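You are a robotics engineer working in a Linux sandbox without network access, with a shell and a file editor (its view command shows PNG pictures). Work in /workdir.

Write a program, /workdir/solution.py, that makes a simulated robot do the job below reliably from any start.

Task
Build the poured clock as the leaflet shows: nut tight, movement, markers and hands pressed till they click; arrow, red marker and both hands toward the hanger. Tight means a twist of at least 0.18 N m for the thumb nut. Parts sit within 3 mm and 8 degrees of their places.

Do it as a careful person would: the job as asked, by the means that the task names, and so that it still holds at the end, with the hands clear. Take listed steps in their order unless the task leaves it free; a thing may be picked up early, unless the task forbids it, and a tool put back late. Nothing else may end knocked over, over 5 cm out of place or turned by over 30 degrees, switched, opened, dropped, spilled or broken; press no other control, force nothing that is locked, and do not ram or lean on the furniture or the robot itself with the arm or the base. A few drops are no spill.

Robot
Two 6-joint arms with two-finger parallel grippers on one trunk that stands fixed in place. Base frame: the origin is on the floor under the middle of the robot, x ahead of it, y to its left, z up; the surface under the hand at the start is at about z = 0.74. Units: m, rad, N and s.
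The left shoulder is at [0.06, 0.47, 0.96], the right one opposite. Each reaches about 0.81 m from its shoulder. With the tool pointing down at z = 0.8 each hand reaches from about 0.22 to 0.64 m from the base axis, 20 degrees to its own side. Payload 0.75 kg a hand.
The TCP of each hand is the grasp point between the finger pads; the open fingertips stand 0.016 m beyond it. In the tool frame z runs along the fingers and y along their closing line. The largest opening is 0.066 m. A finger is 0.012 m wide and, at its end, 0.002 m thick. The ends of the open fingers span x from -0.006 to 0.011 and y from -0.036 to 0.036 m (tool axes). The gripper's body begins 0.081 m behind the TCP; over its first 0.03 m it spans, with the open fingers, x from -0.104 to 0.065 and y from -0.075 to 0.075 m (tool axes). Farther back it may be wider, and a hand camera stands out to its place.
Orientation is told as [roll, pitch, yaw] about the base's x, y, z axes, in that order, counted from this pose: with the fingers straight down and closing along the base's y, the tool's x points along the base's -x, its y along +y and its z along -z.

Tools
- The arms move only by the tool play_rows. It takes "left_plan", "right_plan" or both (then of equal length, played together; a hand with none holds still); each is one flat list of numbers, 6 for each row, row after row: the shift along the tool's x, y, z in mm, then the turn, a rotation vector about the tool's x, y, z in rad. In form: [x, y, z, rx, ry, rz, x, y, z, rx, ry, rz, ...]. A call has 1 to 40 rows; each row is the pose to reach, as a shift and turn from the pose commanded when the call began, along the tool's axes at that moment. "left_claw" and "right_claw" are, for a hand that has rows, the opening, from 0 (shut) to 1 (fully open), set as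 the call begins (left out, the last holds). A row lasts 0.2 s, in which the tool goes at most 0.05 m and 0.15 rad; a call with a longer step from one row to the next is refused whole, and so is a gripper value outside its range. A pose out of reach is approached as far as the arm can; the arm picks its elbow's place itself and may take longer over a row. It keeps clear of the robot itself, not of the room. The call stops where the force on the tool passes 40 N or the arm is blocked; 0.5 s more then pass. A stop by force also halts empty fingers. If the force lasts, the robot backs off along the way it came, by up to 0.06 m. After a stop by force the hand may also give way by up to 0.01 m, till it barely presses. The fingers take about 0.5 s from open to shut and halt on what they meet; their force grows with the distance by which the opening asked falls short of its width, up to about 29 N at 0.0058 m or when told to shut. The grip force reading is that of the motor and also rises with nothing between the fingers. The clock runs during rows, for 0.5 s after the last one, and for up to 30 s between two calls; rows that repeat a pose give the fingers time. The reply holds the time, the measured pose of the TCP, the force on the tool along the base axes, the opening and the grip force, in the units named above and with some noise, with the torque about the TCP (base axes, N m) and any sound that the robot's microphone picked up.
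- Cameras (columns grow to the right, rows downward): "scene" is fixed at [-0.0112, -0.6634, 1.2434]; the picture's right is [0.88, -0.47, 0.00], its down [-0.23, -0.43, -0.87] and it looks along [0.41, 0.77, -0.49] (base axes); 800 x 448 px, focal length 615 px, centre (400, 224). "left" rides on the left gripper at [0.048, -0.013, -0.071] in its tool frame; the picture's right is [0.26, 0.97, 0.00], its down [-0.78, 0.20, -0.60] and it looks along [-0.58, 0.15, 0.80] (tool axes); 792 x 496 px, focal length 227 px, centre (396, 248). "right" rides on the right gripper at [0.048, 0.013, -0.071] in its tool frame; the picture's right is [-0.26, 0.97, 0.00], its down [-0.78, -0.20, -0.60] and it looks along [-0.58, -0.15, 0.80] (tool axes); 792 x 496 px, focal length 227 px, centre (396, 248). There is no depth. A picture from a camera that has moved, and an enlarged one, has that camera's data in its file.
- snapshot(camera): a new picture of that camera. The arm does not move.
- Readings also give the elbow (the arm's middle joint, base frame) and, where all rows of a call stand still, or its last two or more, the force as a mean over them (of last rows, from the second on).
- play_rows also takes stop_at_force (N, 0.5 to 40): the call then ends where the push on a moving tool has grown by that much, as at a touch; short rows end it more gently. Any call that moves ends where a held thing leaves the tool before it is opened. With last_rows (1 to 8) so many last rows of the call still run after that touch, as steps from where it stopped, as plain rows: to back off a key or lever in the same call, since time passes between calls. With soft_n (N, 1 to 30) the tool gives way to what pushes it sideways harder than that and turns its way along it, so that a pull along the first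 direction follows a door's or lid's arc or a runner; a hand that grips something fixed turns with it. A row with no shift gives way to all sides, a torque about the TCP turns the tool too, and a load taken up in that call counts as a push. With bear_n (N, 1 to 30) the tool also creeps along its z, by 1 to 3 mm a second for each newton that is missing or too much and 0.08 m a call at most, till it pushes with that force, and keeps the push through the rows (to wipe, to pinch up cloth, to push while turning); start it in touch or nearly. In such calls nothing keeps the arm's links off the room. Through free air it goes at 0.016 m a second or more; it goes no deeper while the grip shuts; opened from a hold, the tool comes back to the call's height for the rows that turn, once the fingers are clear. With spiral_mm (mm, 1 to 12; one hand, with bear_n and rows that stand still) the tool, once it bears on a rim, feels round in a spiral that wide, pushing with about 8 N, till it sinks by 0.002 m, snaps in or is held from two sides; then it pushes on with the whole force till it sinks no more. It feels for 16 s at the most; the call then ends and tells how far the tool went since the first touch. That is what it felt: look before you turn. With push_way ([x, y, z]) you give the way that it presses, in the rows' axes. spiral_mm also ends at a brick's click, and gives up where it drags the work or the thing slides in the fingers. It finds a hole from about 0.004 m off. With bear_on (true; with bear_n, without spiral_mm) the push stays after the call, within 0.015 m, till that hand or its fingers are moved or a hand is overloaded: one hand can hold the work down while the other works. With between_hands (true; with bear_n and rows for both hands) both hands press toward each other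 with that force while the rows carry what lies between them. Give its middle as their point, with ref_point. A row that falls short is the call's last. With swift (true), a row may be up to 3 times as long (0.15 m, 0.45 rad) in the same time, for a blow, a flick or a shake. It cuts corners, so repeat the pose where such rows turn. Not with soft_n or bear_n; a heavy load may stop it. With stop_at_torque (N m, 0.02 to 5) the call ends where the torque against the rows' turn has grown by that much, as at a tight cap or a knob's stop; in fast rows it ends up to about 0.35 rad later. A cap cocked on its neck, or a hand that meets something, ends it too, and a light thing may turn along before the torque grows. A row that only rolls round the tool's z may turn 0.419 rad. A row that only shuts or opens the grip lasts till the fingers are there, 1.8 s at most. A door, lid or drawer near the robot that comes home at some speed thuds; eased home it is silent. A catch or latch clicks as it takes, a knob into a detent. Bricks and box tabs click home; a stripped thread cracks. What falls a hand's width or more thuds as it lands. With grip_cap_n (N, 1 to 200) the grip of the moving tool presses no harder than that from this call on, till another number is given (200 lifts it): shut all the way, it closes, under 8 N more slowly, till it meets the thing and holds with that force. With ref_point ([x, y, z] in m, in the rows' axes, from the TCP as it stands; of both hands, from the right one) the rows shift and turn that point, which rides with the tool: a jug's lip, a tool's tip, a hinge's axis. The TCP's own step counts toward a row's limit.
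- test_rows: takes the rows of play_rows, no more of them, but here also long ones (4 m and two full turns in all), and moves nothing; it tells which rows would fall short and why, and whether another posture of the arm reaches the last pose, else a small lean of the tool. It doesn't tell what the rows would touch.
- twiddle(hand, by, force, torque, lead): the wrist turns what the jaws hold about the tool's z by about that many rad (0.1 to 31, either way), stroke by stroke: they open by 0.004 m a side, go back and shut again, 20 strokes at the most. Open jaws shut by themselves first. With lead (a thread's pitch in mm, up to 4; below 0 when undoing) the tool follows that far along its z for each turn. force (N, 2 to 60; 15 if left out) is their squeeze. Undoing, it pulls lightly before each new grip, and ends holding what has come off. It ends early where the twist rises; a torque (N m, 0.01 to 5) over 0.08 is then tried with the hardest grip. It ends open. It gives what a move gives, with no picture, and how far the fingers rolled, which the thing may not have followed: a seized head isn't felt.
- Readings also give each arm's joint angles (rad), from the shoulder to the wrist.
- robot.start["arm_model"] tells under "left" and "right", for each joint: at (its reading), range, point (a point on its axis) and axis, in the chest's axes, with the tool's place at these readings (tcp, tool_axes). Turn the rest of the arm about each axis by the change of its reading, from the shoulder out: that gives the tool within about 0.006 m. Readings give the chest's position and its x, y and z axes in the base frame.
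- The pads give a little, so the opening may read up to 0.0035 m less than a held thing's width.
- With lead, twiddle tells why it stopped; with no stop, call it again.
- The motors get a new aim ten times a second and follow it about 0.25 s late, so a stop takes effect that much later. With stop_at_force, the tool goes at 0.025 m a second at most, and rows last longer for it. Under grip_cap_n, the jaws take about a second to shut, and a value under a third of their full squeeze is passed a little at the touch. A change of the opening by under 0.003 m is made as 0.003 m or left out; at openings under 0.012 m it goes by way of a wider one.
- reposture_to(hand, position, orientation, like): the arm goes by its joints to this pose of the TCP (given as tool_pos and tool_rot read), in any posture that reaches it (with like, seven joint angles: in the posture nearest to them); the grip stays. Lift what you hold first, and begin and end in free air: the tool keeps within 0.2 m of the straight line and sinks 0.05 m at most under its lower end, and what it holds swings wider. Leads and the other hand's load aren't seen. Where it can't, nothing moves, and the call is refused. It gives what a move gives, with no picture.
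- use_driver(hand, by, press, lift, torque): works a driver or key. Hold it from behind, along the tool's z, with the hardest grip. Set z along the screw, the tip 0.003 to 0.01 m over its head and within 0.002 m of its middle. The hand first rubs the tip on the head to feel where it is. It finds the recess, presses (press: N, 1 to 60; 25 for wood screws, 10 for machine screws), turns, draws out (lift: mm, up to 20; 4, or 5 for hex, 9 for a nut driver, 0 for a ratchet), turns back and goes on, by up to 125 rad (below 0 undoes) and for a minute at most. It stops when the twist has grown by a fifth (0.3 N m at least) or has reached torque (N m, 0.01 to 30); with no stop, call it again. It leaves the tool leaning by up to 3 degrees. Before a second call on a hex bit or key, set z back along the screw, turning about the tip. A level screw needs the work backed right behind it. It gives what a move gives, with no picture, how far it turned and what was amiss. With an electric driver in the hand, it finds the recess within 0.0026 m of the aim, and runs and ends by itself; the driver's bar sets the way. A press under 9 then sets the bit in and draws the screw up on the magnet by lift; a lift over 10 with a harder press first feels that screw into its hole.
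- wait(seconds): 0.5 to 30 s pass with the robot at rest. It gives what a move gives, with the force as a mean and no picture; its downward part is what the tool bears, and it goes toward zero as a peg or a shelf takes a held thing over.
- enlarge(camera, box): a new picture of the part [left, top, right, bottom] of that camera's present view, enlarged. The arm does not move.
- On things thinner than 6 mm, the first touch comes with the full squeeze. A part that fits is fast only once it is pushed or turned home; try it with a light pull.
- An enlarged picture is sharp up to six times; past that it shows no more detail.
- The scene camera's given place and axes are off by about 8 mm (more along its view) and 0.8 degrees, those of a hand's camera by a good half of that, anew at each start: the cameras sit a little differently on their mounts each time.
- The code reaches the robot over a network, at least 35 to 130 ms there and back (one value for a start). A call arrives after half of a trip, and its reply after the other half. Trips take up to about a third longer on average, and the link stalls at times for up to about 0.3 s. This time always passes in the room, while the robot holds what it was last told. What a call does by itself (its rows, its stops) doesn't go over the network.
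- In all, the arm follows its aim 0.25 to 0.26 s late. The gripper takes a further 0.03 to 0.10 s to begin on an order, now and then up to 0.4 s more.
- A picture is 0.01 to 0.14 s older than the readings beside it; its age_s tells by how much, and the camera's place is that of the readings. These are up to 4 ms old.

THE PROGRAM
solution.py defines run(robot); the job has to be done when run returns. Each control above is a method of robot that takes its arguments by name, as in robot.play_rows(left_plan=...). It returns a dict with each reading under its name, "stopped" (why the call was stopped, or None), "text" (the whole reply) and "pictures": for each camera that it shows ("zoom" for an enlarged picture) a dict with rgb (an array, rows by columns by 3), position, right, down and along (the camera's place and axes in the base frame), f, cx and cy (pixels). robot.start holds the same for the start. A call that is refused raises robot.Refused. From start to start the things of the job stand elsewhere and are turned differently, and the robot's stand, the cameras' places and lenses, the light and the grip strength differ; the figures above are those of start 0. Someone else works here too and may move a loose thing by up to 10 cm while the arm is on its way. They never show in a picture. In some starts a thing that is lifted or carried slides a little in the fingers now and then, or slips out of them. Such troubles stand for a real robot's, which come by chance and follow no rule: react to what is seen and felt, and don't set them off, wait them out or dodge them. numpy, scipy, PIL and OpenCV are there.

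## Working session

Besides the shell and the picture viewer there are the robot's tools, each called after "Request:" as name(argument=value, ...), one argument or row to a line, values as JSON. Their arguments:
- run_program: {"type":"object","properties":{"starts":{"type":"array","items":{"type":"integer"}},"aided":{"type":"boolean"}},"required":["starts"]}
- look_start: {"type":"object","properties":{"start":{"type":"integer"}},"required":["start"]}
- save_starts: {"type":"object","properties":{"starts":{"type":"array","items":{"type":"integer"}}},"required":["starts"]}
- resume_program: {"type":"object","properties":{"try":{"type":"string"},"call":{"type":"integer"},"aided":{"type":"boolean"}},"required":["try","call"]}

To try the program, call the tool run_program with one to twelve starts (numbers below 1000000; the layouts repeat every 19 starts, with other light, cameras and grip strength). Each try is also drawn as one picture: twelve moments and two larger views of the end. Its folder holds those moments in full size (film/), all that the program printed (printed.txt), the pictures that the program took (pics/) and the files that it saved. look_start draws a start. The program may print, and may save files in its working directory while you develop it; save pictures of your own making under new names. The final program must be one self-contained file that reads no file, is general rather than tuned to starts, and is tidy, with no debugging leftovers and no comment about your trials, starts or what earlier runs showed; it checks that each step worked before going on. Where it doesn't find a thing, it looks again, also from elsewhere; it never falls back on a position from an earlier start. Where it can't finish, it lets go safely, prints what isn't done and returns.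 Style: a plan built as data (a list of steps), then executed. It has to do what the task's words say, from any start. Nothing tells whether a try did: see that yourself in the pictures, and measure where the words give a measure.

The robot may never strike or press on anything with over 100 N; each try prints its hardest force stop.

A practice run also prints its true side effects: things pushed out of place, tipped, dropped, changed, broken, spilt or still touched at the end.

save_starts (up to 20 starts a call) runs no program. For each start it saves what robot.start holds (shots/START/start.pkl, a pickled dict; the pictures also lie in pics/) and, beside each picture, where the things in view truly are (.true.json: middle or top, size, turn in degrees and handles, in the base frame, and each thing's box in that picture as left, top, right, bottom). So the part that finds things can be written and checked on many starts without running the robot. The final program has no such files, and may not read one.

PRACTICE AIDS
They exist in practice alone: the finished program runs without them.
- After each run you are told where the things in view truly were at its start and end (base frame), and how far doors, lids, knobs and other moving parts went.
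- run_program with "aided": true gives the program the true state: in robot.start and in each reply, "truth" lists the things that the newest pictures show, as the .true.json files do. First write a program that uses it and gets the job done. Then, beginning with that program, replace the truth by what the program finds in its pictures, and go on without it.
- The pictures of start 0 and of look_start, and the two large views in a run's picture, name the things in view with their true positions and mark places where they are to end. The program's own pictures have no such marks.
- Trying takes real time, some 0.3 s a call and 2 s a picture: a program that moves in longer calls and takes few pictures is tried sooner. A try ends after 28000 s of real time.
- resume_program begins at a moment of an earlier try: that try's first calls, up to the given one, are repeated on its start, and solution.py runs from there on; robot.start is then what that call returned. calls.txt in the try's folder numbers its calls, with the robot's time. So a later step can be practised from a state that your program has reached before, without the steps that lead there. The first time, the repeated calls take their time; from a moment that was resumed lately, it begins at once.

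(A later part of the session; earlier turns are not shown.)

```bash
cd /workdir && cat src/e_arm.py src/f_cell.py src/z_plan.py
```

```text
# ---------------------------------------------------------------- the arms

MOVING = [0, 1, 3, 4, 5, 6]
FINE = [1, 3, 4, 5]
GRIPPER_BODY = np.vstack([block((-104, 65), (-30, 30), (-81, -111)), block((-25, 25), (-75, 75), (-81, -111))]) * MM


def near_trunk(tool):
    """By how much the gripper's body comes too near to the robot's own platform."""
    corners = apply(tool, GRIPPER_BODY)
    return max(np.minimum(0.16 - corners[:, 0], 0.9 - corners[:, 2]).max(), 0.0)


class Chain:
    """The kinematics that the robot states for one arm."""

    def __init__(self, model, chest):
        self.zero = np.array(model["at"])[MOVING]
        self.limits = np.array(model["range"])[MOVING]
        self.points = apply(chest, np.array(model["point"])[MOVING])
        axes = np.array(model["axis"])[MOVING] @ chest[:3, :3].T
        self.axes = axes / length(axes)[:, None]
        self.end = chest @ frame(Rotation.from_matrix(np.array(model["tool_axes"]).T).as_matrix(), model["tcp"])

    def forward(self, joints):
        """The tool's pose and its rates of change with the joints."""
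        pose, axes, points = np.eye(4), [], []
        for axis, point, angle in zip(self.axes, self.points, joints - self.zero):
            axes.append(pose[:3, :3] @ axis)
            points.append(pose[:3, :3] @ point + pose[:3, 3])
            rotation = turn(axis * angle)
            pose = pose @ frame(rotation, point - rotation @ point)
        pose = pose @ self.end
        return pose, np.hstack([np.cross(axes, pose[:3, 3] - np.array(points)), axes]).T

    def solve(self, goal, joints):
        """Joint angles near the given ones that bring the tool to goal, and whether they do."""
        joints = joints.copy()
        for _ in range(40):
            pose, rates = self.forward(joints)
            miss = gap(pose, goal)
            if np.abs(miss).max() < 1e-5:
                return joints, True
            step = np.linalg.solve(rates.T @ rates + 1e-5 * np.eye(6), rates.T @ miss)
            joints += step * min(1.0, 0.4 / np.abs(step).max())
            joints[2] = max(joints[2], 0.05)
        return joints, False


def read_pose(reply, side):
    rotation = Rotation.from_euler("xyz", reply[side + "_tool_rot"]).as_matrix() @ TOOL_DOWN
    return frame(rotation, reply[side + "_tool_pos"])


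def picture_pose(picture):
    axes = np.array([picture["right"], picture["down"], picture["along"]]).T
    return frame(Rotation.from_matrix(axes).as_matrix(), picture["position"])


class Arm:
    """One arm: its self-calibration, its friction model and its moves, all in true room coordinates."""

    FULL_OPENING = 0.066
    STIFFNESS = np.array([43, 265, 227, 10.4, 37, 10.4])
    # Spread of the unknowns: joint offsets, shift of the arm, play between flange and fingers.
    ERROR_SPREAD = np.array([0.02] * 3 + [0.07] * 3 + [0.008] * 3 + [0.0007] * 3 + [0.005] * 3)

    def __init__(self, robot, side, link):
        start = robot.start
        self.side, self.link = side, link
        self.chain = Chain(start["arm_model"][side], frame(np.array(start["chest axes"]).T, start["chest position"]))
        self.shoulder = self.chain.points[1]
        self.errors = np.zeros(15)
        self.sightings = []
        self.take_reading(start)
        self.mount = inverse(read_pose(start, side)) @ picture_pose(start["pictures"][side])
        self.nominal_mount = self.mount
        self.focal = start["pictures"][side]["f"]
        self.picture_size = np.array(start["pictures"][side]["rgb"].shape[1::-1])
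        self.command = None
        self.droop = np.array([0, 0.042, 0.035, 0, 0, 0])
        self.wander = np.zeros(6)

    def take_reading(self, reply):
        self.joints = self.chain.solve(read_pose(reply, self.side), np.array(reply[self.side + "_joint angles"])[MOVING])[0]
        self.opening = reply[self.side + "_width"]
        self.twist = reply[self.side + "_ft_torque"][2]

    # ----- true kinematics

    def tool_at(self, joints):
        pose = self.chain.forward(joints + self.errors[:6])[0]
        return shifted(pose, self.errors[6:9]) @ nudged(np.eye(4), self.errors[9:])

    @property
    def tool(self):
        return self.tool_at(self.joints)

    def joints_for(self, tool, near):
        flange = shifted(tool @ inverse(nudged(np.eye(4), self.errors[9:])), -self.errors[6:9])
        joints, solved = self.chain.solve(flange, near + self.errors[:6])
        return joints - self.errors[:6], solved

    def posture(self, tool):
        """Joint angles for a tool pose with the elbow up, or None if it is out of comfortable reach."""
        wrist = tool[:3, 3] - 0.2 * tool[:3, 2] - self.shoulder
        if not 0.17 < length(wrist) < 0.592 or near_trunk(tool):
            return None
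        hand = np.sign(self.chain.axes[0, 2])
        swing = bearing(self.chain.points[4] - self.shoulder)
        seed = np.array([self.chain.zero[0] + hand * wrap(bearing(wrist) - swing), 0.4, 1.5, 0.0, 1.2, 0.0])
        seed[5] = gap(self.tool_at(seed), tool)[3:] @ self.chain.forward(seed)[1][3:, 5]
        joints, solved = self.joints_for(tool, seed)
        joints[5] = wrap(joints[5])
        inside = (joints > self.chain.limits[:, 0] + 0.15).all() and (joints < self.chain.limits[:, 1] - 0.15).all()
        return joints if solved and inside and joints[4] > 0.2 else None

    def learn(self, sighting, height, name):
        """Refines the calibration with a level thing at a known height; one name means one place."""
        self.sightings.append((name, height, sighting.view.joints, sighting.local, sighting.information))
        places = {label: levelled(self.tool_at(joints) @ self.mount @ local, z) for label, z, joints, local, _ in self.sightings}
        names, places = list(places), list(places.values())
        for _ in range(4):
            size = 15 + 3 * len(names)
            normal = np.diag(np.r_[self.ERROR_SPREAD ** -2.0, np.ones(size - 15)])
            pull = np.r_[-self.errors / self.ERROR_SPREAD ** 2, np.zeros(size - 15)]
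            for label, _, joints, local, information in self.sightings:
                k = names.index(label)
                flange, joint_rates = self.chain.forward(joints + self.errors[:6])
                tool = self.tool_at(joints)
                camera = tool @ self.mount
                pose = camera @ local
                from_tool = lever(pose[:3, 3] - tool[:3, 3])
                rates = np.zeros((6, size))
                rates[:, :15] = np.hstack([from_tool @ joint_rates, np.eye(6)[:, :3], from_tool @ in_axes(flange[:3, :3])])
                rates[[0, 1, 5], 15 + 3 * k + np.arange(3)] = -1
                axes = in_axes(camera[:3, :3])
                doubt = (axes @ np.linalg.inv(information + belief([50] * 6)) @ axes.T
                         + from_tool @ np.linalg.inv(belief([0.4, 0.4, 0.4, 0.15, 0.15, 0.15])) @ from_tool.T)
                miss = gap(pose, places[k])
                weight = np.linalg.inv(doubt)
                if len(self.sightings) > 5:
                    weight /= np.sqrt(1 + miss @ weight @ miss / 20)
                normal += rates.T @ weight @ rates
                pull += rates.T @ weight @ miss
            step = np.linalg.solve(normal, pull)
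            self.errors = self.errors + step[:15]
            places = [nudged(p, np.array([x, y, 0, 0, 0, a])) for p, (x, y, a) in zip(places, step[15:].reshape(-1, 3))]

    # ----- pictures

    def look(self, at=None, radius=None):
        """A picture; given a point and a radius, one enlarged around them."""
        if at is not None:
            seen = apply(inverse(self.tool @ self.mount), at)
            half = max(radius * self.focal * length(seen) / max(seen[2], 0.02) ** 2, self.picture_size[1] / 12)
            half = half * self.picture_size / self.picture_size[1]
            if seen[2] > 0.02 and half[0] < 0.42 * self.picture_size[0]:
                middle = np.clip(seen[:2] / seen[2] * self.focal + self.picture_size / 2, half, self.picture_size - half)
                box = [int(round(v)) for v in (*(middle - half), *(middle + half))]
                return View(self.link("enlarge", camera=self.side, box=box)["pictures"]["zoom"], self)
        return View(self.link("snapshot", camera=self.side)["pictures"][self.side], self)

    # ----- moves

    def rates_at(self, joints, point):
        """How a point of the tool shifts and turns with the joints."""
        pose, rates = self.chain.forward(joints + self.errors[:6])
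        return lever(pose[:3, :3] @ point) @ rates

    def sag(self, joints):
        """By how much the command must lead each joint to bear the arm's weight."""
        return self.droop * self.rates_at(joints, [0, 0, -0.2])[2]

    def band(self, joints):
        """Half the width of the band in which friction holds each joint still."""
        return np.array([4.5, 4 + 23 * abs(self.rates_at(joints, [0, 0, -0.2])[2, 1]), 10, 2.2, 2, 4]) * 0.001

    def anchor(self):
        """Gives the arm an absolute command, so that the commanded pose is known again."""
        pose = self.chain.forward(self.joints + self.sag(self.joints))[0]
        self.link("reposture_to", hand=self.side, position=pose[:3, 3].tolist(),
                  orientation=Rotation.from_matrix(pose[:3, :3] @ TOOL_DOWN).as_euler("xyz").tolist())
        self.command, self.wander = pose, np.zeros(6)

    def play(self, poses, opening=None, **options):
        """Plays commanded poses as rows and tells whether all were in reach; after a stop the commanded pose is not known."""
        commands = [self.command]
        for pose in poses:
            before, step = commands[-1], gap(commands[-1], pose)
            count = int(max(length(step[:3]) / 0.049, length(step[3:]) / 0.148)) + 1
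            commands += [nudged(before, step * (k + 1) / count) for k in range(count)]
        for first in range(1, len(commands), 40):
            steps = [in_axes(self.command[:3, :3].T) @ gap(self.command, pose) for pose in commands[first:first + 40]]
            arguments = {self.side + "_plan": (steps / np.repeat([MM, 1], 3)).ravel().tolist(), **options}
            if opening is not None:
                arguments[self.side + "_claw"] = float(np.clip(opening / self.FULL_OPENING, 0, 1))
            reply = self.link("play_rows", **arguments)
            self.command = commands[first:first + 40][-1]
            if reply["stopped"]:
                self.command = None
                raise Trouble(reply["stopped"])
            if "out of reach" in reply["text"]:
                self.command = None
                return False
        return True

    def follow(self, path, opening=None, free=True, pause=0):
        """Drags the joints along a path against gravity and friction; those with no way to go rest mid-band.

        The motors' aim wanders as the arm moves; in free air, where the joints end tells by how much."""
        if self.command is None:
            self.anchor()
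        start, commands = self.joints, [self.command]
        at, side, run, wander = start.copy(), np.zeros(6), np.zeros(6), self.wander
        for joints in path:
            moves = np.abs(joints - at) > 0.0006
            run = np.where(moves, np.abs(joints - at) + run * (np.sign(joints - at) == side), run)
            side, at = np.where(moves, np.sign(joints - at), side), np.where(moves, joints, at)
            band = self.band(at)
            aim = at + self.sag(at) + wander + side * band
            commands.append(self.chain.forward(aim)[0])
            wander = wander * np.exp(-length(gap(*commands[-2:])[:3]) / 0.06)
        if self.play(commands[1:] + commands[-1:] * pause, opening) and free:
            lead = aim - self.joints - self.sag(self.joints)
            dragged = np.where((side == 0) & (np.abs(self.joints - start) > 0.0015), 0.5 * np.sign(self.joints - start), 0)
            sure = (side != 0) & ((len(path) < 3) | (run > 0.008))
            seen = np.clip(wander, lead - band, lead + band) - dragged * band * [1, 1, 1, 0, 0, 0]
            wander = wander + 0.6 * (np.where(sure, lead - side * band, seen) - wander)
            if len(path) > 4:
                self.droop += np.where(sure & (self.droop > 0), -0.25 * np.clip(wander, -0.006, 0.006), 0)
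        self.wander = wander
        if np.abs(wander).max() > 0.02:
            self.command = None

    def path_through(self, goals, pace):
        """Joint angles, one set per row, along straight lines through the goals."""
        path, pose, joints = [], self.tool, self.joints
        for goal in goals:
            step = gap(pose, goal)
            end = self.posture(goal)
            roll = 0.0
            if end is not None and length(step[3:]) > 1.0:
                roll = end[5] - joints[5]
                roll *= np.sign(self.chain.forward(joints)[1][3:, 5] @ pose[:3, 2])
                step = gap(pose, goal @ frame(turn_z(-roll)))
            count = int(max(length(step[:3]) / pace, (length(step[3:]) + abs(roll)) / 0.125)) + 1
            for share in np.arange(1, count + 1) / count:
                joints, solved = self.joints_for(nudged(pose, step * share) @ frame(turn_z(roll * share)), joints)
                if not solved:
                    raise Trouble(f"the {self.side} arm does not reach that far")
                path.append(joints)
            pose = goal
        return path

    def move(self, *goals, pace=0.04, **options):
        """Moves the tool along straight lines; pace is the longest step of a row."""
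        path = self.path_through(goals, pace)
        self.follow(path, pause=int(pace > 0.02 and len(path) > 2), **options)

    def miss(self, goal, point):
        return gap(self.tool @ frame(place=point), goal @ frame(place=point))

    def correction(self, goal, point):
        """The joint step that brings a point of the tool to its place at the goal.

        Where they can, the shoulder and the wrist do it alone: the other joints then rest mid-band and hold still."""
        rates, miss, step = self.rates_at(self.joints, point), self.miss(goal, point), np.zeros(6)
        step[FINE] = np.linalg.solve(rates[np.ix_([0, 1, 2, 5], FINE)], miss[[0, 1, 2, 5]])
        step[5] *= abs(step[5]) > 0.004
        if length((miss - rates @ step)[3:]) > 2 * DEG:
            return self.joints_for(goal, self.joints)[0] - self.joints
        return step

    def settle(self, goal, point, aside, height):
        """Corrects the pose till a point of the tool is that near to its place at the goal."""
        for _ in range(5):
            miss = self.miss(goal, point)
            if length(miss[:2]) < aside and abs(miss[2]) < height and length(miss[3:]) < 2.5 * DEG:
                return
            before = self.tool
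            self.follow([self.joints + self.correction(goal, point)])
            if -miss[2] > height + 2 * MM and gap(self.tool, before)[2] < 0.5 * MM:
                raise Trouble("the fingers meet something on their way down")

    def line_up(self, goal, point, height, aside):
        """Hovers about that high, where lowering the shoulder alone brings a point of the tool to its place at the goal."""
< truncated lines 289-297 >
...)
            self.follow([self.joints + step])

    def lower(self, goal, point, beyond):
        """Lowers a point of the tool to beyond its height at the goal, by the shoulder alone."""
        drop = apply(goal, point)[2] - beyond - apply(self.tool, point)[2]
        step = np.eye(6)[1] * drop / self.rates_at(self.joints, point)[2, 1]
        self.follow([self.joints + step / 2, self.joints + step], free=False)

    def push(self, point, *forces, toward=None, opening=None):
        """Bears straight down with a point of the tool, with one force after another; the last one stays.

        Given a pose toward which to slide, the wrist urges the point that way."""
        if self.command is None:
            self.anchor()
        rates, rest = self.rates_at(self.joints, point), self.joints + self.sag(self.joints) + self.wander
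        if toward is not None:
            rest[3:5] += 1.5 * np.linalg.solve(rates[:2, 3:5], self.miss(toward, point)[:2])
        bends = np.outer(forces, -rates[2] / self.STIFFNESS)
        bends[:, 1] += self.band(self.joints)[1] * np.tanh(bends[:, 1] / 0.004)
        self.play([self.chain.forward(rest + bend)[0] for bend in bends], opening)

    def roll(self, angle, pace=0.41, **options):
        """Turns the last joint alone, clockwise as the camera sees it; tells whether it was stopped."""
        if self.command is None:
            self.anchor()
        count = int(abs(angle) / pace) + 1
        rows = [v for k in range(count) for v in (0.0, 0.0, 0.0, 0.0, 0.0, float(angle * (k + 1) / count))]
        stopped = bool(self.link("play_rows", **{self.side + "_plan": rows}, **options)["stopped"])
        self.command = None if stopped else self.command @ frame(turn_z(angle))
        return stopped

    def grip(self, opening, **options):
        if self.command is None:
            self.anchor()
        self.play([self.command], opening, **options)


# ---------------------------------------------------------------- the work cell

TRAVEL = 0.845
CARRY = 0.817
PADS = np.array([PAD_MIDDLE, 0, TIP])
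TIPS = np.array([0, 0, TIP])


def hand_pose(point, angle, pitch=0.0, lean=0.0):
    """Tool pose with the middle of the pads' ends at a point.

    The camera looks toward angle; pitch swings the fingers that way and lean rolls them to its left."""
    rotation = turn_z(angle) @ turn([0, -pitch, 0]) @ turn([lean, 0, 0]) @ TOOL_DOWN
    return frame(rotation, np.asarray(point) - rotation @ PADS)


def upright(point, angle):
    """Tool pose with the fingers straight down and the wrist's axis through a point between their ends."""
    return frame(turn_z(angle) @ TOOL_DOWN, point + TIP * UP)


def looking(tool):
    """The way in which the hand's camera looks."""
    return bearing(-tool[:3, 0])


def outward(arm, point):
    return bearing(point - arm.shoulder)


def viewing_pose(arm, target, distance, twist=0.0, pitch=0.0):
    """A reachable tool pose from which the camera sees the target clear of the fingers."""
    for swing in sorted(np.arange(0, 70, 5) * DEG, key=lambda swing: abs(swing - pitch)):
        rotation = turn_z(outward(arm, target)) @ turn([0, -swing, 0]) @ turn_z(twist) @ TOOL_DOWN
        pose = frame(rotation, target - rotation @ (arm.mount[:3, 3] + distance * np.array([-0.16, 0, 0.99])))
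        if arm.posture(pose) is not None:
            return pose
    raise Trouble(f"the {arm.side} arm cannot look there")


def travel(arm, *goals, height=TRAVEL, **options):
    """Goes to the first goal over everything on the table, then on through the others."""
    def lifted(pose):
        return raised(pose, max(0.0, height - apply(pose, TIPS)[2]))

    here, there = arm.tool, goals[0]
    near = length((there - here)[:2, 3]) < 0.015 and length(gap(here, there)[3:]) < 0.3
    route = [] if near else [lifted(pose) for pose in (here, there) if lifted(pose)[2, 3] > pose[2, 3] + 1 * MM]
    arm.move(*route, *goals, **options)


class Load:
    """A thing in an arm's fingers, and where it was taken from."""

    def __init__(self, arm, name, shape, origin):
        self.arm, self.name, self.shape, self.origin = arm, name, shaded(shape), origin
        self.held = self.taken = inverse(arm.tool) @ origin
        self.width = arm.opening

    @property
    def pose(self):
        return self.arm.tool @ self.held

    @property
    def point(self):
        return self.held[:3, 3]

    def tool_for(self, place):
        return place @ inverse(self.held)

    def height_over(self, place):
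        return (self.pose[:3, 3] - place[:3, 3]) @ place[:3, 2]

    def refit(self, view):
        """Measures anew how the thing sits in the fingers."""
        camera = inverse(self.arm.mount)
        start, expected = camera @ self.held, camera @ self.taken
        firm, slid = belief([2, 1, 1.5, 1, 2, 4], camera[:3, :3]), belief([4, 1, 4, 2, 12, 10], camera[:3, :3])
        best = None
        for prior, shift in ((firm, 0), (firm, 2.5), (firm, -2.5), (slid, 0), (slid, 2), (slid, -2), (slid, 5), (slid, -5)):
            seen = fit_outline(view, self.shape, shifted(start, [0, shift * MM, 0]), expected, prior, 2 * MM)
            if best is None or seen.quality > best.quality + 0.08:
                best = seen
            if best.quality > 0.75:
                break
        if best.quality < 0.45 or self.arm.opening < self.width - 3 * MM:
            raise Trouble(f"the {self.name} does not sit right in the fingers")
        self.held = best.in_hand
        return best


class Cell:
    """The robot, and what is known about the things on its table."""

    def __init__(self, robot):
        self.robot = robot
        self.left, self.right = self.arms = [Arm(robot, side, self.link) for side in ("left", "right")]
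        self.snaps = self.pops = self.fast = 0
        self.pattern = self.load = None
        self.dial = self.case = self.stand = self.work = self.tray_edge = None
        self.parts, self.spots, self.filled = [], [], []
        self.setbacks, self.last_seen, self.tried, self.turns, self.doubts = 0, None, [], [], []

    def link(self, name, **arguments):
        try:
            reply = getattr(self.robot, name)(**arguments)
        except self.robot.Refused as refusal:
            raise Trouble(f"{name} was refused: {refusal}") from None
        for arm in self.arms:
            if arm.side + "_tool_pos" in reply:
                arm.take_reading(reply)
        heard = str(reply.get("heard"))
        self.snaps += heard.count("snap") + heard.count("click")
        self.pops += heard.count("pop")
        return reply

    @property
    def clicked(self):
        """Whether one more part is fast than before this step; a pop means that one has come loose again."""
        return self.snaps - self.pops > self.fast

    def confirm_click(self, name):
        if not self.clicked:
            raise Trouble(f"the {name} does not click home")
        self.fast = self.snaps = self.snaps - self.pops
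        self.pops = 0

    def choose(self, name, grasps, cost):
        """The cheapest way to take a thing; those that were tried in this step count as dearer."""
        best = min(grasps, key=lambda grasp: cost(grasp) + 1.5 * self.tried.count(grasp))
        if cost(best) == np.inf:
            raise Trouble(f"the {name} is out of reach")
        self.tried.append(best)
        return best

    def park(self, arm):
        place = np.array([0.33, arm.shoulder[1] * 0.9, 0.95])
        if length(apply(arm.tool, TIPS) - place) > 0.03:
            travel(arm, hand_pose(place, outward(arm, place)))

    def use(self, arm):
        """Takes the other arm out of this one's way."""
        self.park(self.left if arm is self.right else self.right)
        return arm

    def search(self, arm, name, spots, height, places, fit, size):
        """Looks from above at one spot after another till the thing is found and fitted."""
        for x, y in spots if self.last_seen is None else [self.last_seen[:2, 3], *spots]:
            spot = np.array([x, y, height])
            travel(arm, viewing_pose(arm, spot, 0.31))
            for place in places(arm.look(), spot, 0.25)[:2]:
                for twist, pitch in ((0, 0), (1.2, 0), (0, 0.5)):
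                    try:
                        travel(arm, viewing_pose(arm, place, 0.17 + 1.4 * size, twist, pitch))
                    except Trouble:
                        continue
                    view = arm.look(place, size + 0.03)
                    nearer = places(view, place, size + 0.08)
                    if not len(nearer):
                        break
                    place = nearer[0]
                    seen = fit(view, place)
                    if seen:
                        return seen
        raise Trouble(f"the {name} is not to be found")

    def let_go(self, arm, opening, rise=0.035):
        arm.grip(opening)
        self.load = None
        arm.move(raised(arm.tool, rise), pace=0.02)

    def put_down(self, place):
        load = self.load
        travel(load.arm, load.tool_for(raised(place, 15 * MM)), height=CARRY + max(0.0, apply(load.arm.tool, TIPS)[2] - load.pose[2, 3]))
        load.arm.move(load.tool_for(place), pace=0.005, free=False)
        self.let_go(load.arm, load.width + 14 * MM)

    def recover(self):
        """Puts back what is held, or notes where it was lost, and lifts both hands clear."""
        if self.load and self.load.arm.opening < self.load.width - 3 * MM:
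            self.last_seen = self.load.pose
        elif self.load:
            try:
                self.last_seen = self.load.origin
                self.put_down(self.load.origin)
            except Trouble as trouble:
                print(f"the {self.load.name} could not be put back: {trouble}")
        self.load = None
        for arm in self.arms:
            low = TRAVEL - apply(arm.tool, TIPS)[2]
            if low > 0.005:
                self.let_go(arm, max(arm.opening + 10 * MM, 0.03), low)


def approach(arm, guess, grasp_for, hovers, opening, locate, height=TRAVEL):
    """Comes down over a thing by stages and looks at each whether it is where it was last seen; gives its pose."""
    for _ in range(4):
        for hover in hovers:
            travel(arm, raised(grasp_for(guess), hover), height=height, opening=opening)
            before, guess = guess, locate(guess)
            if length(gap(before, guess)[:2]) > 6 * MM or abs(gap(before, guess)[5]) > 8 * DEG:
                break
        else:
            arm.settle(raised(grasp_for(guess), hover), PADS, 3 * MM, 5 * MM)
            return guess
    raise Trouble("the thing does not stay in its place")


def take(arm, grasp, width, squeeze=FULL_GRIP):
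    """Goes down onto a grasp and shuts the fingers; checks that they hold something of that width."""
    arm.move(raised(grasp, 1 * MM), pace=0.012)
    arm.settle(grasp, PADS, 1.5 * MM, 1.2 * MM)
    arm.push(PADS, 0)
    arm.grip(0, grip_cap_n=squeeze)
    if not -3.5 * MM < arm.opening - width < 1.5 * MM:
        arm.grip(width + 12 * MM)
        raise Trouble("the fingers missed what they were to take")


def feel_in(load, seat, mouth, aside):
    """Lowers the load onto a pin whose tip is that high over the seat; lifts it off again unless it sinks in."""
    arm, goal = load.arm, load.tool_for(shifted(seat, mouth * UP + aside))
    arm.line_up(goal, load.point, 3 * MM, 0.5 * MM)
    arm.lower(goal, load.point, 4 * MM)
    if load.height_over(seat) > mouth - 2.8 * MM and length(arm.miss(goal, load.point)[:2]) < 2 * MM:
        arm.push(load.point, 4, 8, toward=goal)
    if load.height_over(seat) < mouth - 2 * MM:
        return True
    arm.lower(goal, load.point, -6 * MM)
    return False


def set_in(cell, look, mouth):
    """Feels the load into its seat, at more and more distance from where it seems to be; look gives the seat's pose."""
    for attempt in range(16):
        aside = 0.4 * MM * np.sqrt(max(attempt - 2, 0)) * way(2.4 * attempt)
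        if feel_in(cell.load, look(), mouth, aside) or cell.clicked:
            return
    raise Trouble(f"the {cell.load.name} does not find its seat")


def press(cell, arm, point, *forces):
    """Presses with a point of the tool, harder and harder, till something clicks."""
    snaps = cell.snaps
    for force in forces:
        if cell.snaps == snaps and not cell.clicked:
            arm.push(point, 0.3 * force, 0.65 * force, force, force, 0.5 * force, 0)


def press_on(cell, arm, top, opening, *forces):
    """Presses on a top with the fingertips, turned as they are."""
    corner = PADS + [np.clip(-0.04 * arm.tool[2, 0], -5 * MM, 5 * MM), 0, 0]
    goal = shifted(arm.tool, top - apply(arm.tool, corner))
    cell.turns.append(("press", arm.side, looking(arm.tool)))
    arm.move(raised(goal, 7 * MM), pace=0.012, opening=opening)
    arm.line_up(goal, corner, 4 * MM, 1.2 * MM)
    arm.lower(goal, corner, 4 * MM)
    press(cell, arm, corner, *forces)
    arm.move(raised(arm.tool, 0.03), pace=0.02)


# ---------------------------------------------------------------- the plan

PLAN = [
    ("find the cameras on the hands", find_cameras),
    ("study the dial", study_dial),
    ("set the case ready", place_case),
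    ("press the movement into the case", insert_movement),
    ("lay the dial on the case", mount_dial),
    ("bring the arms into line", align_arms),
    ("slip on the washer", slip_on, WASHER, 0.0),
    ("slip on the thumb nut", slip_on, NUT, 11.5 * MM),
    ("tighten the thumb nut", tighten_nut),
    ("press on the red marker", press_marker, RED_MARKER, 12),
    *[(f"press on the brass marker at {hour}", press_marker, BRASS_MARKER, hour) for hour in (9, 6, 3)],
    *[(f"press on the white marker at {hour}", press_marker, WHITE_MARKER, hour) for hour in (10, 8, 11, 7, 1, 5, 2, 4)],
    ("press on the hour hand", press_hand, HOUR_HAND, 14.5 * MM, 9 * MM),
    ("press on the minute hand", press_hand, MINUTE_HAND, 23.6 * MM, 6 * MM),
]
TRIES = 10
# A fit to a useless picture can also fail in its arithmetic.
MISHAPS = (Trouble, ValueError, IndexError, cv2.error)


def carry_out(cell, name, action, *arguments):
    cell.last_seen, cell.tried, cell.turns, cell.doubts = None, [], [], []
    for attempt in range(TRIES):
        try:
            cell.setbacks = attempt
            action(cell, *arguments)
            return True
        except MISHAPS as trouble:
            print(f"{name}: {trouble}")
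        try:
            cell.recover()
        except MISHAPS as trouble:
            print(f"{name}: {trouble}")
    return False


def run(robot):
    cell = Cell(robot)
    for number, step in enumerate(PLAN):
        if not carry_out(cell, *step):
            print("Not done:", "; ".join(name for name, *_ in PLAN[number:]))
            break
    else:
        print("The clock is built.")
    for arm in cell.arms:
        carry_out(cell, "take the hands away", Cell.park, arm)
```

```bash
cd /workdir && cat src/g_steps.py; cat dev/sum.sh
```

```text
# ---------------------------------------------------------------- the case, the movement and the dial

WORK = 0.335


def find_cameras(cell):
    """Measures where each camera sits on its gripper."""
    for arm in cell.arms:
        arm.mount = find_mount(View(cell.robot.start["pictures"][arm.side], arm), arm.nominal_mount)[0]


def calibrate(cell, arm, height, views):
    """Learns an arm's errors from views of the dial, each given by distance, twist and pitch."""
    for view in views:
        travel(arm, viewing_pose(arm, cell.dial[:3, 3], *view))
        seen = cell.pattern.find(arm.look(cell.dial[:3, 3], 1.3 * DIAL_RADIUS), cell.dial, (20, 20, 15, 6, 6, 20))
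        if not seen:
            raise Trouble("the dial is not to be seen")
        arm.learn(seen, height, "dial")
        cell.pattern.add(seen)
        cell.dial = levelled(seen.pose, height)


def find_dial(cell):
    spots = [(0.45, 0.40), (0.45, 0.22), (0.42, 0.55), (0.45, 0.0)]
    return cell.search(cell.use(cell.left), "dial", spots, STAND_FACE, dial_places, fit_dial, DIAL_RADIUS)


def study_dial(cell):
    """Learns the dial's pattern, and from it the left arm's errors."""
    seen = find_dial(cell)
    cell.pattern = Pattern(seen)
    cell.left.sightings.clear()
    cell.left.learn(seen, STAND_FACE, "dial")
    cell.dial = cell.stand = levelled(seen.pose, STAND_FACE)
    calibrate(cell, cell.left, STAND_FACE, [(0.17, 0, 0), (0.17, 1.6, 0), (0.17, -1.6, 0), (0.2, 0, 0.5)])


def locator(arm, name, shape, places, fit, size):
    """A function that finds a thing again from where the arm stands."""
    def locate(guess):
        view = arm.look(guess[:3, 3], size)
        seen = fit_placed(view, shape, guess, [4, 4, 3, 1, 1, 3], 4 * MM)
        if seen.quality > 0.7 and seen.count > 60:
            return resting(seen.pose)
        for place in places(arm.look(), guess[:3, 3], size + 0.1)[:2]:
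            seen = fit(arm.look(place, size + 0.02), place)
            if seen:
                return resting(seen.pose)
        raise Trouble(f"the {name} is no longer where it was")
    return locate


def case_locator(cell):
    """The case's cradle is looked for only while no movement hides it."""
    return locator(cell.left, "case", CASE_OUTSIDE if cell.fast else CASE, case_places, fit_case, 0.12)


def find_case(cell):
    spots = [(0.42, 0.10), (0.40, -0.05), (0.36, 0.25), (0.52, 0.10)]
    if cell.case is not None:
        spots.insert(0, cell.case[:2, 3])
    cell.case = level_at(cell.search(cell.use(cell.left), "case", spots, TABLE, case_places, fit_case, 0.11).pose)


def tray_edge(cell):
    """Where (y) the tray of small parts begins, on the line across the table on which the clock is to stand."""
    arm, y = cell.left, cell.case[1, 3]
    spot = np.array([WORK + 0.04, y - 0.08, TRAY])
    travel(arm, viewing_pose(arm, spot, 0.33, -outward(arm, spot)), opening=arm.FULL_OPENING)
    plan = Plan(arm.look(), spot, 0.3, 3 * MM)
    band = plan.valid & (np.abs(plan.points[..., 0] - WORK) < 0.05) & (length(plan.points - cell.case[:3, 3]) > 0.09)
    table = plan.colours[band & (np.abs(plan.points[..., 1] - y) < 0.12)]
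    against = plan.colours - np.median(table[table[:, 0] >= np.median(table[:, 0])], 0)
    tray = plan.points[(band & (against[..., 0] < -0.12) & (against @ WARM < -0.04)).sum(1) > 12, 0, 1]
    if not (tray < y).any():
        raise Trouble("the tray of small parts is not to be seen")
    return tray[tray < y].max()


def place_case(cell):
    """Sets the case where both arms reach it, with its hanger away from the robot."""
    find_case(cell)
    if cell.work is None:
        cell.tray_edge = tray_edge(cell)
        cell.work = level([WORK, max(cell.tray_edge + 0.105, -0.02), TABLE], 25 * DEG)
    move_case(cell)


def astray(cell):
    miss = gap(cell.case, cell.work)
    return length(miss[:2]) > 0.025 or abs(miss[5]) > 18 * DEG


def move_case(cell):
    """Takes the case by its wall to the place where the clock is built."""
    arm, goal = cell.use(cell.left), cell.work

    def route(case, spot):
        """The hand's poses while it takes the case by its wall at a spot and moves it."""
        grasp = hand_pose(0.0705 * way(spot[0]) + 0.011 * UP, spot[0] + spot[1])
        middle, swing = [WORK + 0.02, goal[1, 3] + 0.05, TABLE], wrap(heading(goal) - heading(case))
        stations = [level(middle, heading(case) + swing * share) for share in np.linspace(0, 1, int(abs(swing) / 0.3) + 2)]
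        return [pose @ grasp for pose in (case, *(raised(pose, 0.016) for pose in (case, *stations, goal)), goal)]

    def effort(spot):
        postures = [arm.posture(pose) for pose in route(cell.case, spot)]
        if any(joints is None for joints in postures):
            return np.inf
        rolls = np.array([joints[5] for joints in postures])
        return np.abs(rolls).max() + 10 * (np.abs(np.diff(rolls)).max() > np.pi) - 4 * min(joints[2] for joints in postures)

    spot = cell.choose("case", [(hour * 30 * DEG, side * np.pi / 2) for hour in range(1, 12) for side in (1, -1)], effort)
    cell.case = approach(arm, cell.case, lambda pose: route(pose, spot)[0], [0.08, 0.028], 0.035, case_locator(cell))
    if effort(spot) == np.inf:
        raise Trouble("the case is out of the hand's reach")
    grasp, *stations, last = route(cell.case, spot)
    take(arm, grasp, 9 * MM)
    arm.move(*stations, pace=0.02, free=False)
    arm.move(last, pace=0.008, free=False)
    cell.let_go(arm, 0.035)
    cell.case = goal
    look_at_case(cell)
    if astray(cell):
        raise Trouble("the case did not come along")


def look_at_case(cell):
    arm = cell.use(cell.left)
    travel(arm, viewing_pose(arm, cell.case[:3, 3], 0.22))
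    try:
        cell.case = case_locator(cell)(cell.case)
    except Trouble:
        find_case(cell)


def restore_case(cell):
    """After some trouble, finds the case again and sets it back if it has been shifted."""
    look_at_case(cell)
    if astray(cell):
        move_case(cell)


def tuck_in(cell, corner):
    """Dips one corner of the held movement into the cradle, slides it against both walls there and lets the rest down."""
    load, arm = cell.load, cell.load.arm
    pivot = (28 * corner - [5, 0, 0]) * MM

    def tool_for(x, y, height, slant=7 * DEG):
        tipped = frame(turn(slant * np.cross(UP, corner)), pivot + (corner * [x, y, 0] + height * UP) * MM)
        return load.tool_for(raised(cell.case, CASE_FLOOR) @ tipped @ frame(place=-pivot))

    if arm.posture(tool_for(2, 2, 2.5)) is None:
        return False
    arm.move(tool_for(-3, -3, 15), pace=0.02)
    view = arm.look()
    case = fit_placed(view, CASE, cell.case, [5, 5, 3, 0.3, 0.3, 3], 4 * MM, loops_of(view, MOVEMENT, load.refit(view).local))
    if case.quality < 0.5:
        raise Trouble("the case is no longer where it was")
    cell.case = level_at(case.pose)
    arm.settle(tool_for(-3, -3, 11), apply(load.held, pivot), 1.5 * MM, 2 * MM)
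    arm.move(tool_for(-3, -3, 2.5), tool_for(1.5, -3, 2.5), tool_for(2, 2, 2.5), tool_for(3.5, 3.5, 1, 0), tool_for(3.5, 3.5, -2, 0),
             pace=0.0025, free=False)
    if load.height_over(cell.case) < CASE_FLOOR + 3.5 * MM:
        press(cell, arm, load.point, 20, 28)
    if not cell.clicked:
        arm.move(raised(arm.tool, 15 * MM), pace=0.008)
    return cell.clicked


def insert_movement(cell):
    """Takes the movement by two sides, tucks it into the case's cradle and presses it home."""
    arm = cell.use(cell.left)

    def grasp_for(pose, quarter):
        return pose @ hand_pose([-5 * MM, 0, 11 * MM], quarter * np.pi / 2)

    def effort(quarter):
        reached = all(arm.posture(grasp_for(place, quarter)) is not None for place in (pose, raised(pose, 0.06), cell.case))
        return abs(quarter) if reached else np.inf

    if not cell.clicked:
        x, y = cell.dial[:2, 3]
        spots = [(x - 0.16, y), (x - 0.16, y - 0.15), (x - 0.16, y + 0.15), cell.case[:2, 3], (0.45, 0.2)]
        if cell.setbacks:
            restore_case(cell)
        pose = resting(cell.search(arm, "movement", spots, TRAY, movement_places, fit_movement, 0.04).pose)
        cell.last_seen = pose
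        quarter = cell.choose("movement", [0, 1, -1, 2], effort)
        locate = locator(arm, "movement", MOVEMENT, movement_places, fit_movement, 0.05)
        pose = approach(arm, pose, lambda pose: grasp_for(pose, quarter), [0.06, 0.02], arm.FULL_OPENING, locate)
        take(arm, grasp_for(pose, quarter), 56 * MM)
        cell.load = load = Load(arm, "movement", MOVEMENT, pose)
        past_dial = length(np.linspace(pose[:2, 3], cell.case[:2, 3]) - cell.dial[:2, 3]).min() < 0.135
        travel(arm, load.tool_for(raised(cell.case, 0.04)), height=TRAVEL if past_dial or tilt(pose) else 0.79)
        if any(tuck_in(cell, np.array([x, y, 0])) for x, y in [(-1, -1), (1, -1), (-1, 1)] * 2):
            cell.let_go(arm, arm.FULL_OPENING)
    cell.confirm_click("movement")


def look_at_dial(cell, twist=0.0, pitch=0.0):
    """Finds the dial again by its pattern, wherever it has got to."""
    def fit(view, place):
        return cell.pattern.find(view, level(place, heading(cell.dial)), (20, 20, 20, 8, 8, 30))

    arm, place = cell.use(cell.left), cell.dial[:3, 3]
    travel(arm, viewing_pose(arm, apply(cell.dial, [0.02, 0, 0]), 0.22, twist, pitch))
    seen = fit(arm.look(apply(cell.dial, [0.015, 0, 0]), 0.125), place)
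    if not seen:
        spots = [place[:2], cell.case[:2, 3], (0.42, 0.25), (0.45, 0.40)]
        seen = cell.search(arm, "dial", spots, TABLE + FACE, dial_places, fit, DIAL_RADIUS)
    cell.dial = seen.pose
    return seen.view


def dial_lies_right(cell):
    """The dial lies flat only with its key in the case's notch, and then its twelve points to the hanger."""
    view = look_at_dial(cell)
    if length((cell.dial - cell.case)[:2, 3]) > 0.03:
        return False
    under = level([*cell.dial[:2, 3], cell.case[2, 3]], heading(cell.case))
    rim = loops_of(view, [Piece(drum(100, -6, 0, 72))], inverse(view.pose) @ cell.dial)
    hanger = fit_placed(view, HANGER, under, [0.5, 0.5, 0.5, 0.2, 0.2, 5], 5 * MM, rim)
    cell.case = level_at(hanger.pose) if hanger.quality > 0.6 else under
    miss = gap(cell.dial, raised(cell.case, FACE))
    return abs(miss[2]) < 4 * MM and tilt(cell.dial) < 1.1 * DEG and abs(miss[5]) < 5 * DEG


def dial_grasp(hour):
    """The hand's pose on the dial with one finger on the rim and the other behind a pin."""
    side, hand = bearing(PINS[hour]), 1 if hour >= 6 else -1
    return hand_pose(87.7 * MM * way(side) - 1.6 * MM * UP, side - hand * np.pi / 2, lean=-hand * 18 * DEG)


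def dial_effort(cell, hour):
    """How awkward it is to take the dial by a pin back to its stand; the outer finger needs room below the rim."""
    places = [cell.dial, raised(cell.dial, 0.05), levelled(cell.dial, 0.825), raised(cell.stand, 0.03)]
    if any(cell.left.posture(place @ dial_grasp(hour)) is None for place in places):
        return np.inf
    finger = apply(cell.dial, PINS[hour] * 1.35 - 8 * MM * UP)
    tops = [top for thing, radius, top in ((cell.stand, 0.055, STAND_FACE - 6 * MM), (cell.case, 0.088, TABLE + CASE_RIM))
            if length(finger[:2] - thing[:2, 3]) < radius]
    return max(max([TRAY, *tops]) + 4 * MM - finger[2], 0) / (2 * MM) + 0.3 * abs(hour - 9)


def see_dial(cell, view, spread=(8, 8, 3, 1, 1, 10)):
    seen = cell.pattern.find(view, cell.dial, spread) or cell.pattern.find(view.arm.look(), cell.dial)
    if not seen:
        raise Trouble("the dial is not to be seen")
    cell.dial = seen.pose
    return seen


def carry_dial(cell, *places, **options):
    """Moves the held dial and measures anew how it sits in the fingers."""
    load = cell.load
    if places:
        load.arm.move(*map(load.tool_for, places), **options)
    cell.dial = load.pose
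    load.held = see_dial(cell, load.arm.look(), (5, 5, 5, 5, 5, 5)).in_hand


def lift_dial(cell, hour):
    arm, grasp = cell.left, dial_grasp(hour)
    start = approach(arm, cell.dial, lambda pose: pose @ grasp, [0.05, 0.016], 0.036,
                     lambda guess: see_dial(cell, arm.look(), (20, 20, 8, 3, 3, 20)).pose)
    take(arm, start @ grasp, 24.7 * MM)
    if on_stand(start):
        cell.stand = start
    cell.load = Load(arm, "dial", DIAL, start)
    cell.load.origin = cell.stand
    carry_dial(cell, raised(start, 0.03), levelled(start, max(start[2, 3] + 0.035, 0.826)), pace=0.015)


def on_stand(dial):
    return tilt(dial) < 2 * DEG and abs(dial[2, 3] - STAND_FACE) < 6 * MM


def thread_dial(cell):
    """Brings the held dial's hole over the spindle's tip and lets it down, as far as the spindle's steps allow."""
    load, seat = cell.load, raised(cell.case, FACE)
    for attempt in range(5):
        aim = shifted(seat, 2 * MM * min(attempt, 1) * way(1.6 * attempt))
        carry_dial(cell, raised(aim, 0.045), pace=0.012 if attempt else 0.03)
        goal = load.tool_for(raised(aim, 0.030))
        load.arm.line_up(goal, load.point, 10 * MM, 0.7 * MM)
        load.arm.lower(goal, load.point, 4 * MM)
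        carry_dial(cell)
        if load.height_over(seat) < 28.5 * MM:
            for height in (16 * MM, 9 * MM, 1 * MM):
                carry_dial(cell, raised(aim, height), pace=0.003, free=False)
                if load.height_over(seat) > height + 3.5 * MM:
                    break
            return
    raise Trouble("the dial does not go over the spindle")


def mount_dial(cell):
    """Takes the dial by its nine o'clock pin and lays it on the case; a fallen dial first goes back on its stand."""
    arm = cell.use(cell.left)
    if cell.setbacks:
        if dial_lies_right(cell):
            return
        if not on_stand(cell.dial):
            lift_dial(cell, cell.choose("dial", range(3, 12), lambda hour: dial_effort(cell, hour)))
            cell.put_down(cell.stand)
            cell.dial = cell.stand
        restore_case(cell)
    travel(arm, raised(cell.case, FACE + 0.045) @ dial_grasp(9), opening=arm.FULL_OPENING)
    cell.case = level_at(case_locator(cell)(cell.case))
    if astray(cell):
        raise Trouble("the case has been shifted")
    lift_dial(cell, 9)
    thread_dial(cell)
    cell.let_go(arm, 0.04, 0.05)
    if not dial_lies_right(cell):
        raise Trouble("the dial does not lie right on the case")


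def align_arms(cell):
    """Learns the right arm's errors from the mounted dial, and makes both arms agree on where it is."""
    if cell.setbacks:
        look_at_dial(cell)
    arm, place = cell.use(cell.right), cell.dial[:2, 3]
    arm.sightings.clear()
    calibrate(cell, arm, TABLE + FACE, [(0.25, 0, 0), (0.17, 0, 0.5), (0.17, 1.2, 0), (0.17, -1.2, 0)])
    shift = place - cell.dial[:2, 3]
    look_at_dial(cell)
    if length(cell.dial[:2, 3] - place) > 5 * MM:
        raise Trouble("the clock does not stay in its place")
    arm.errors[6:8] += shift
    edge = cell.tray_edge
    cell.spots = [np.array([x, edge + y, TRAY]) for x, y in
                  ((0.36, -0.10), (0.53, -0.10), (0.68, -0.12), (0.30, -0.15), (0.42, -0.28), (0.60, -0.28), (0.52, 0.05), (0.35, 0.1))]
#!/bin/bash
# summary of a batch
for d in /workdir/runs/$1_start*; do f=$d/log.txt
echo "${d##*_}: tucks $(grep TUCK $f | awk '{print substr($NF,1,1)}' | tr -d '\n') pecks $(grep -E 'PECK|STEP' $f | awk '/STEP/{if(n)printf "%d ",n; n=0} /PECK/{n++} END{print n}') hands $(grep 'HAND ' $f | awk '{print $(NF-2)"("$NF")"}' | tr '\n' ' ') pops $(grep -c ' pop' $f) nip $(grep ' nip ' $f | sed -E 's/.*nip (.).*friction ([0-9.]{1,4}).*, ([-0-9.]+), ([-0-9.]+)\]/\1 f\2 \3 \4/' | tr '\n' ';')"
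done
```

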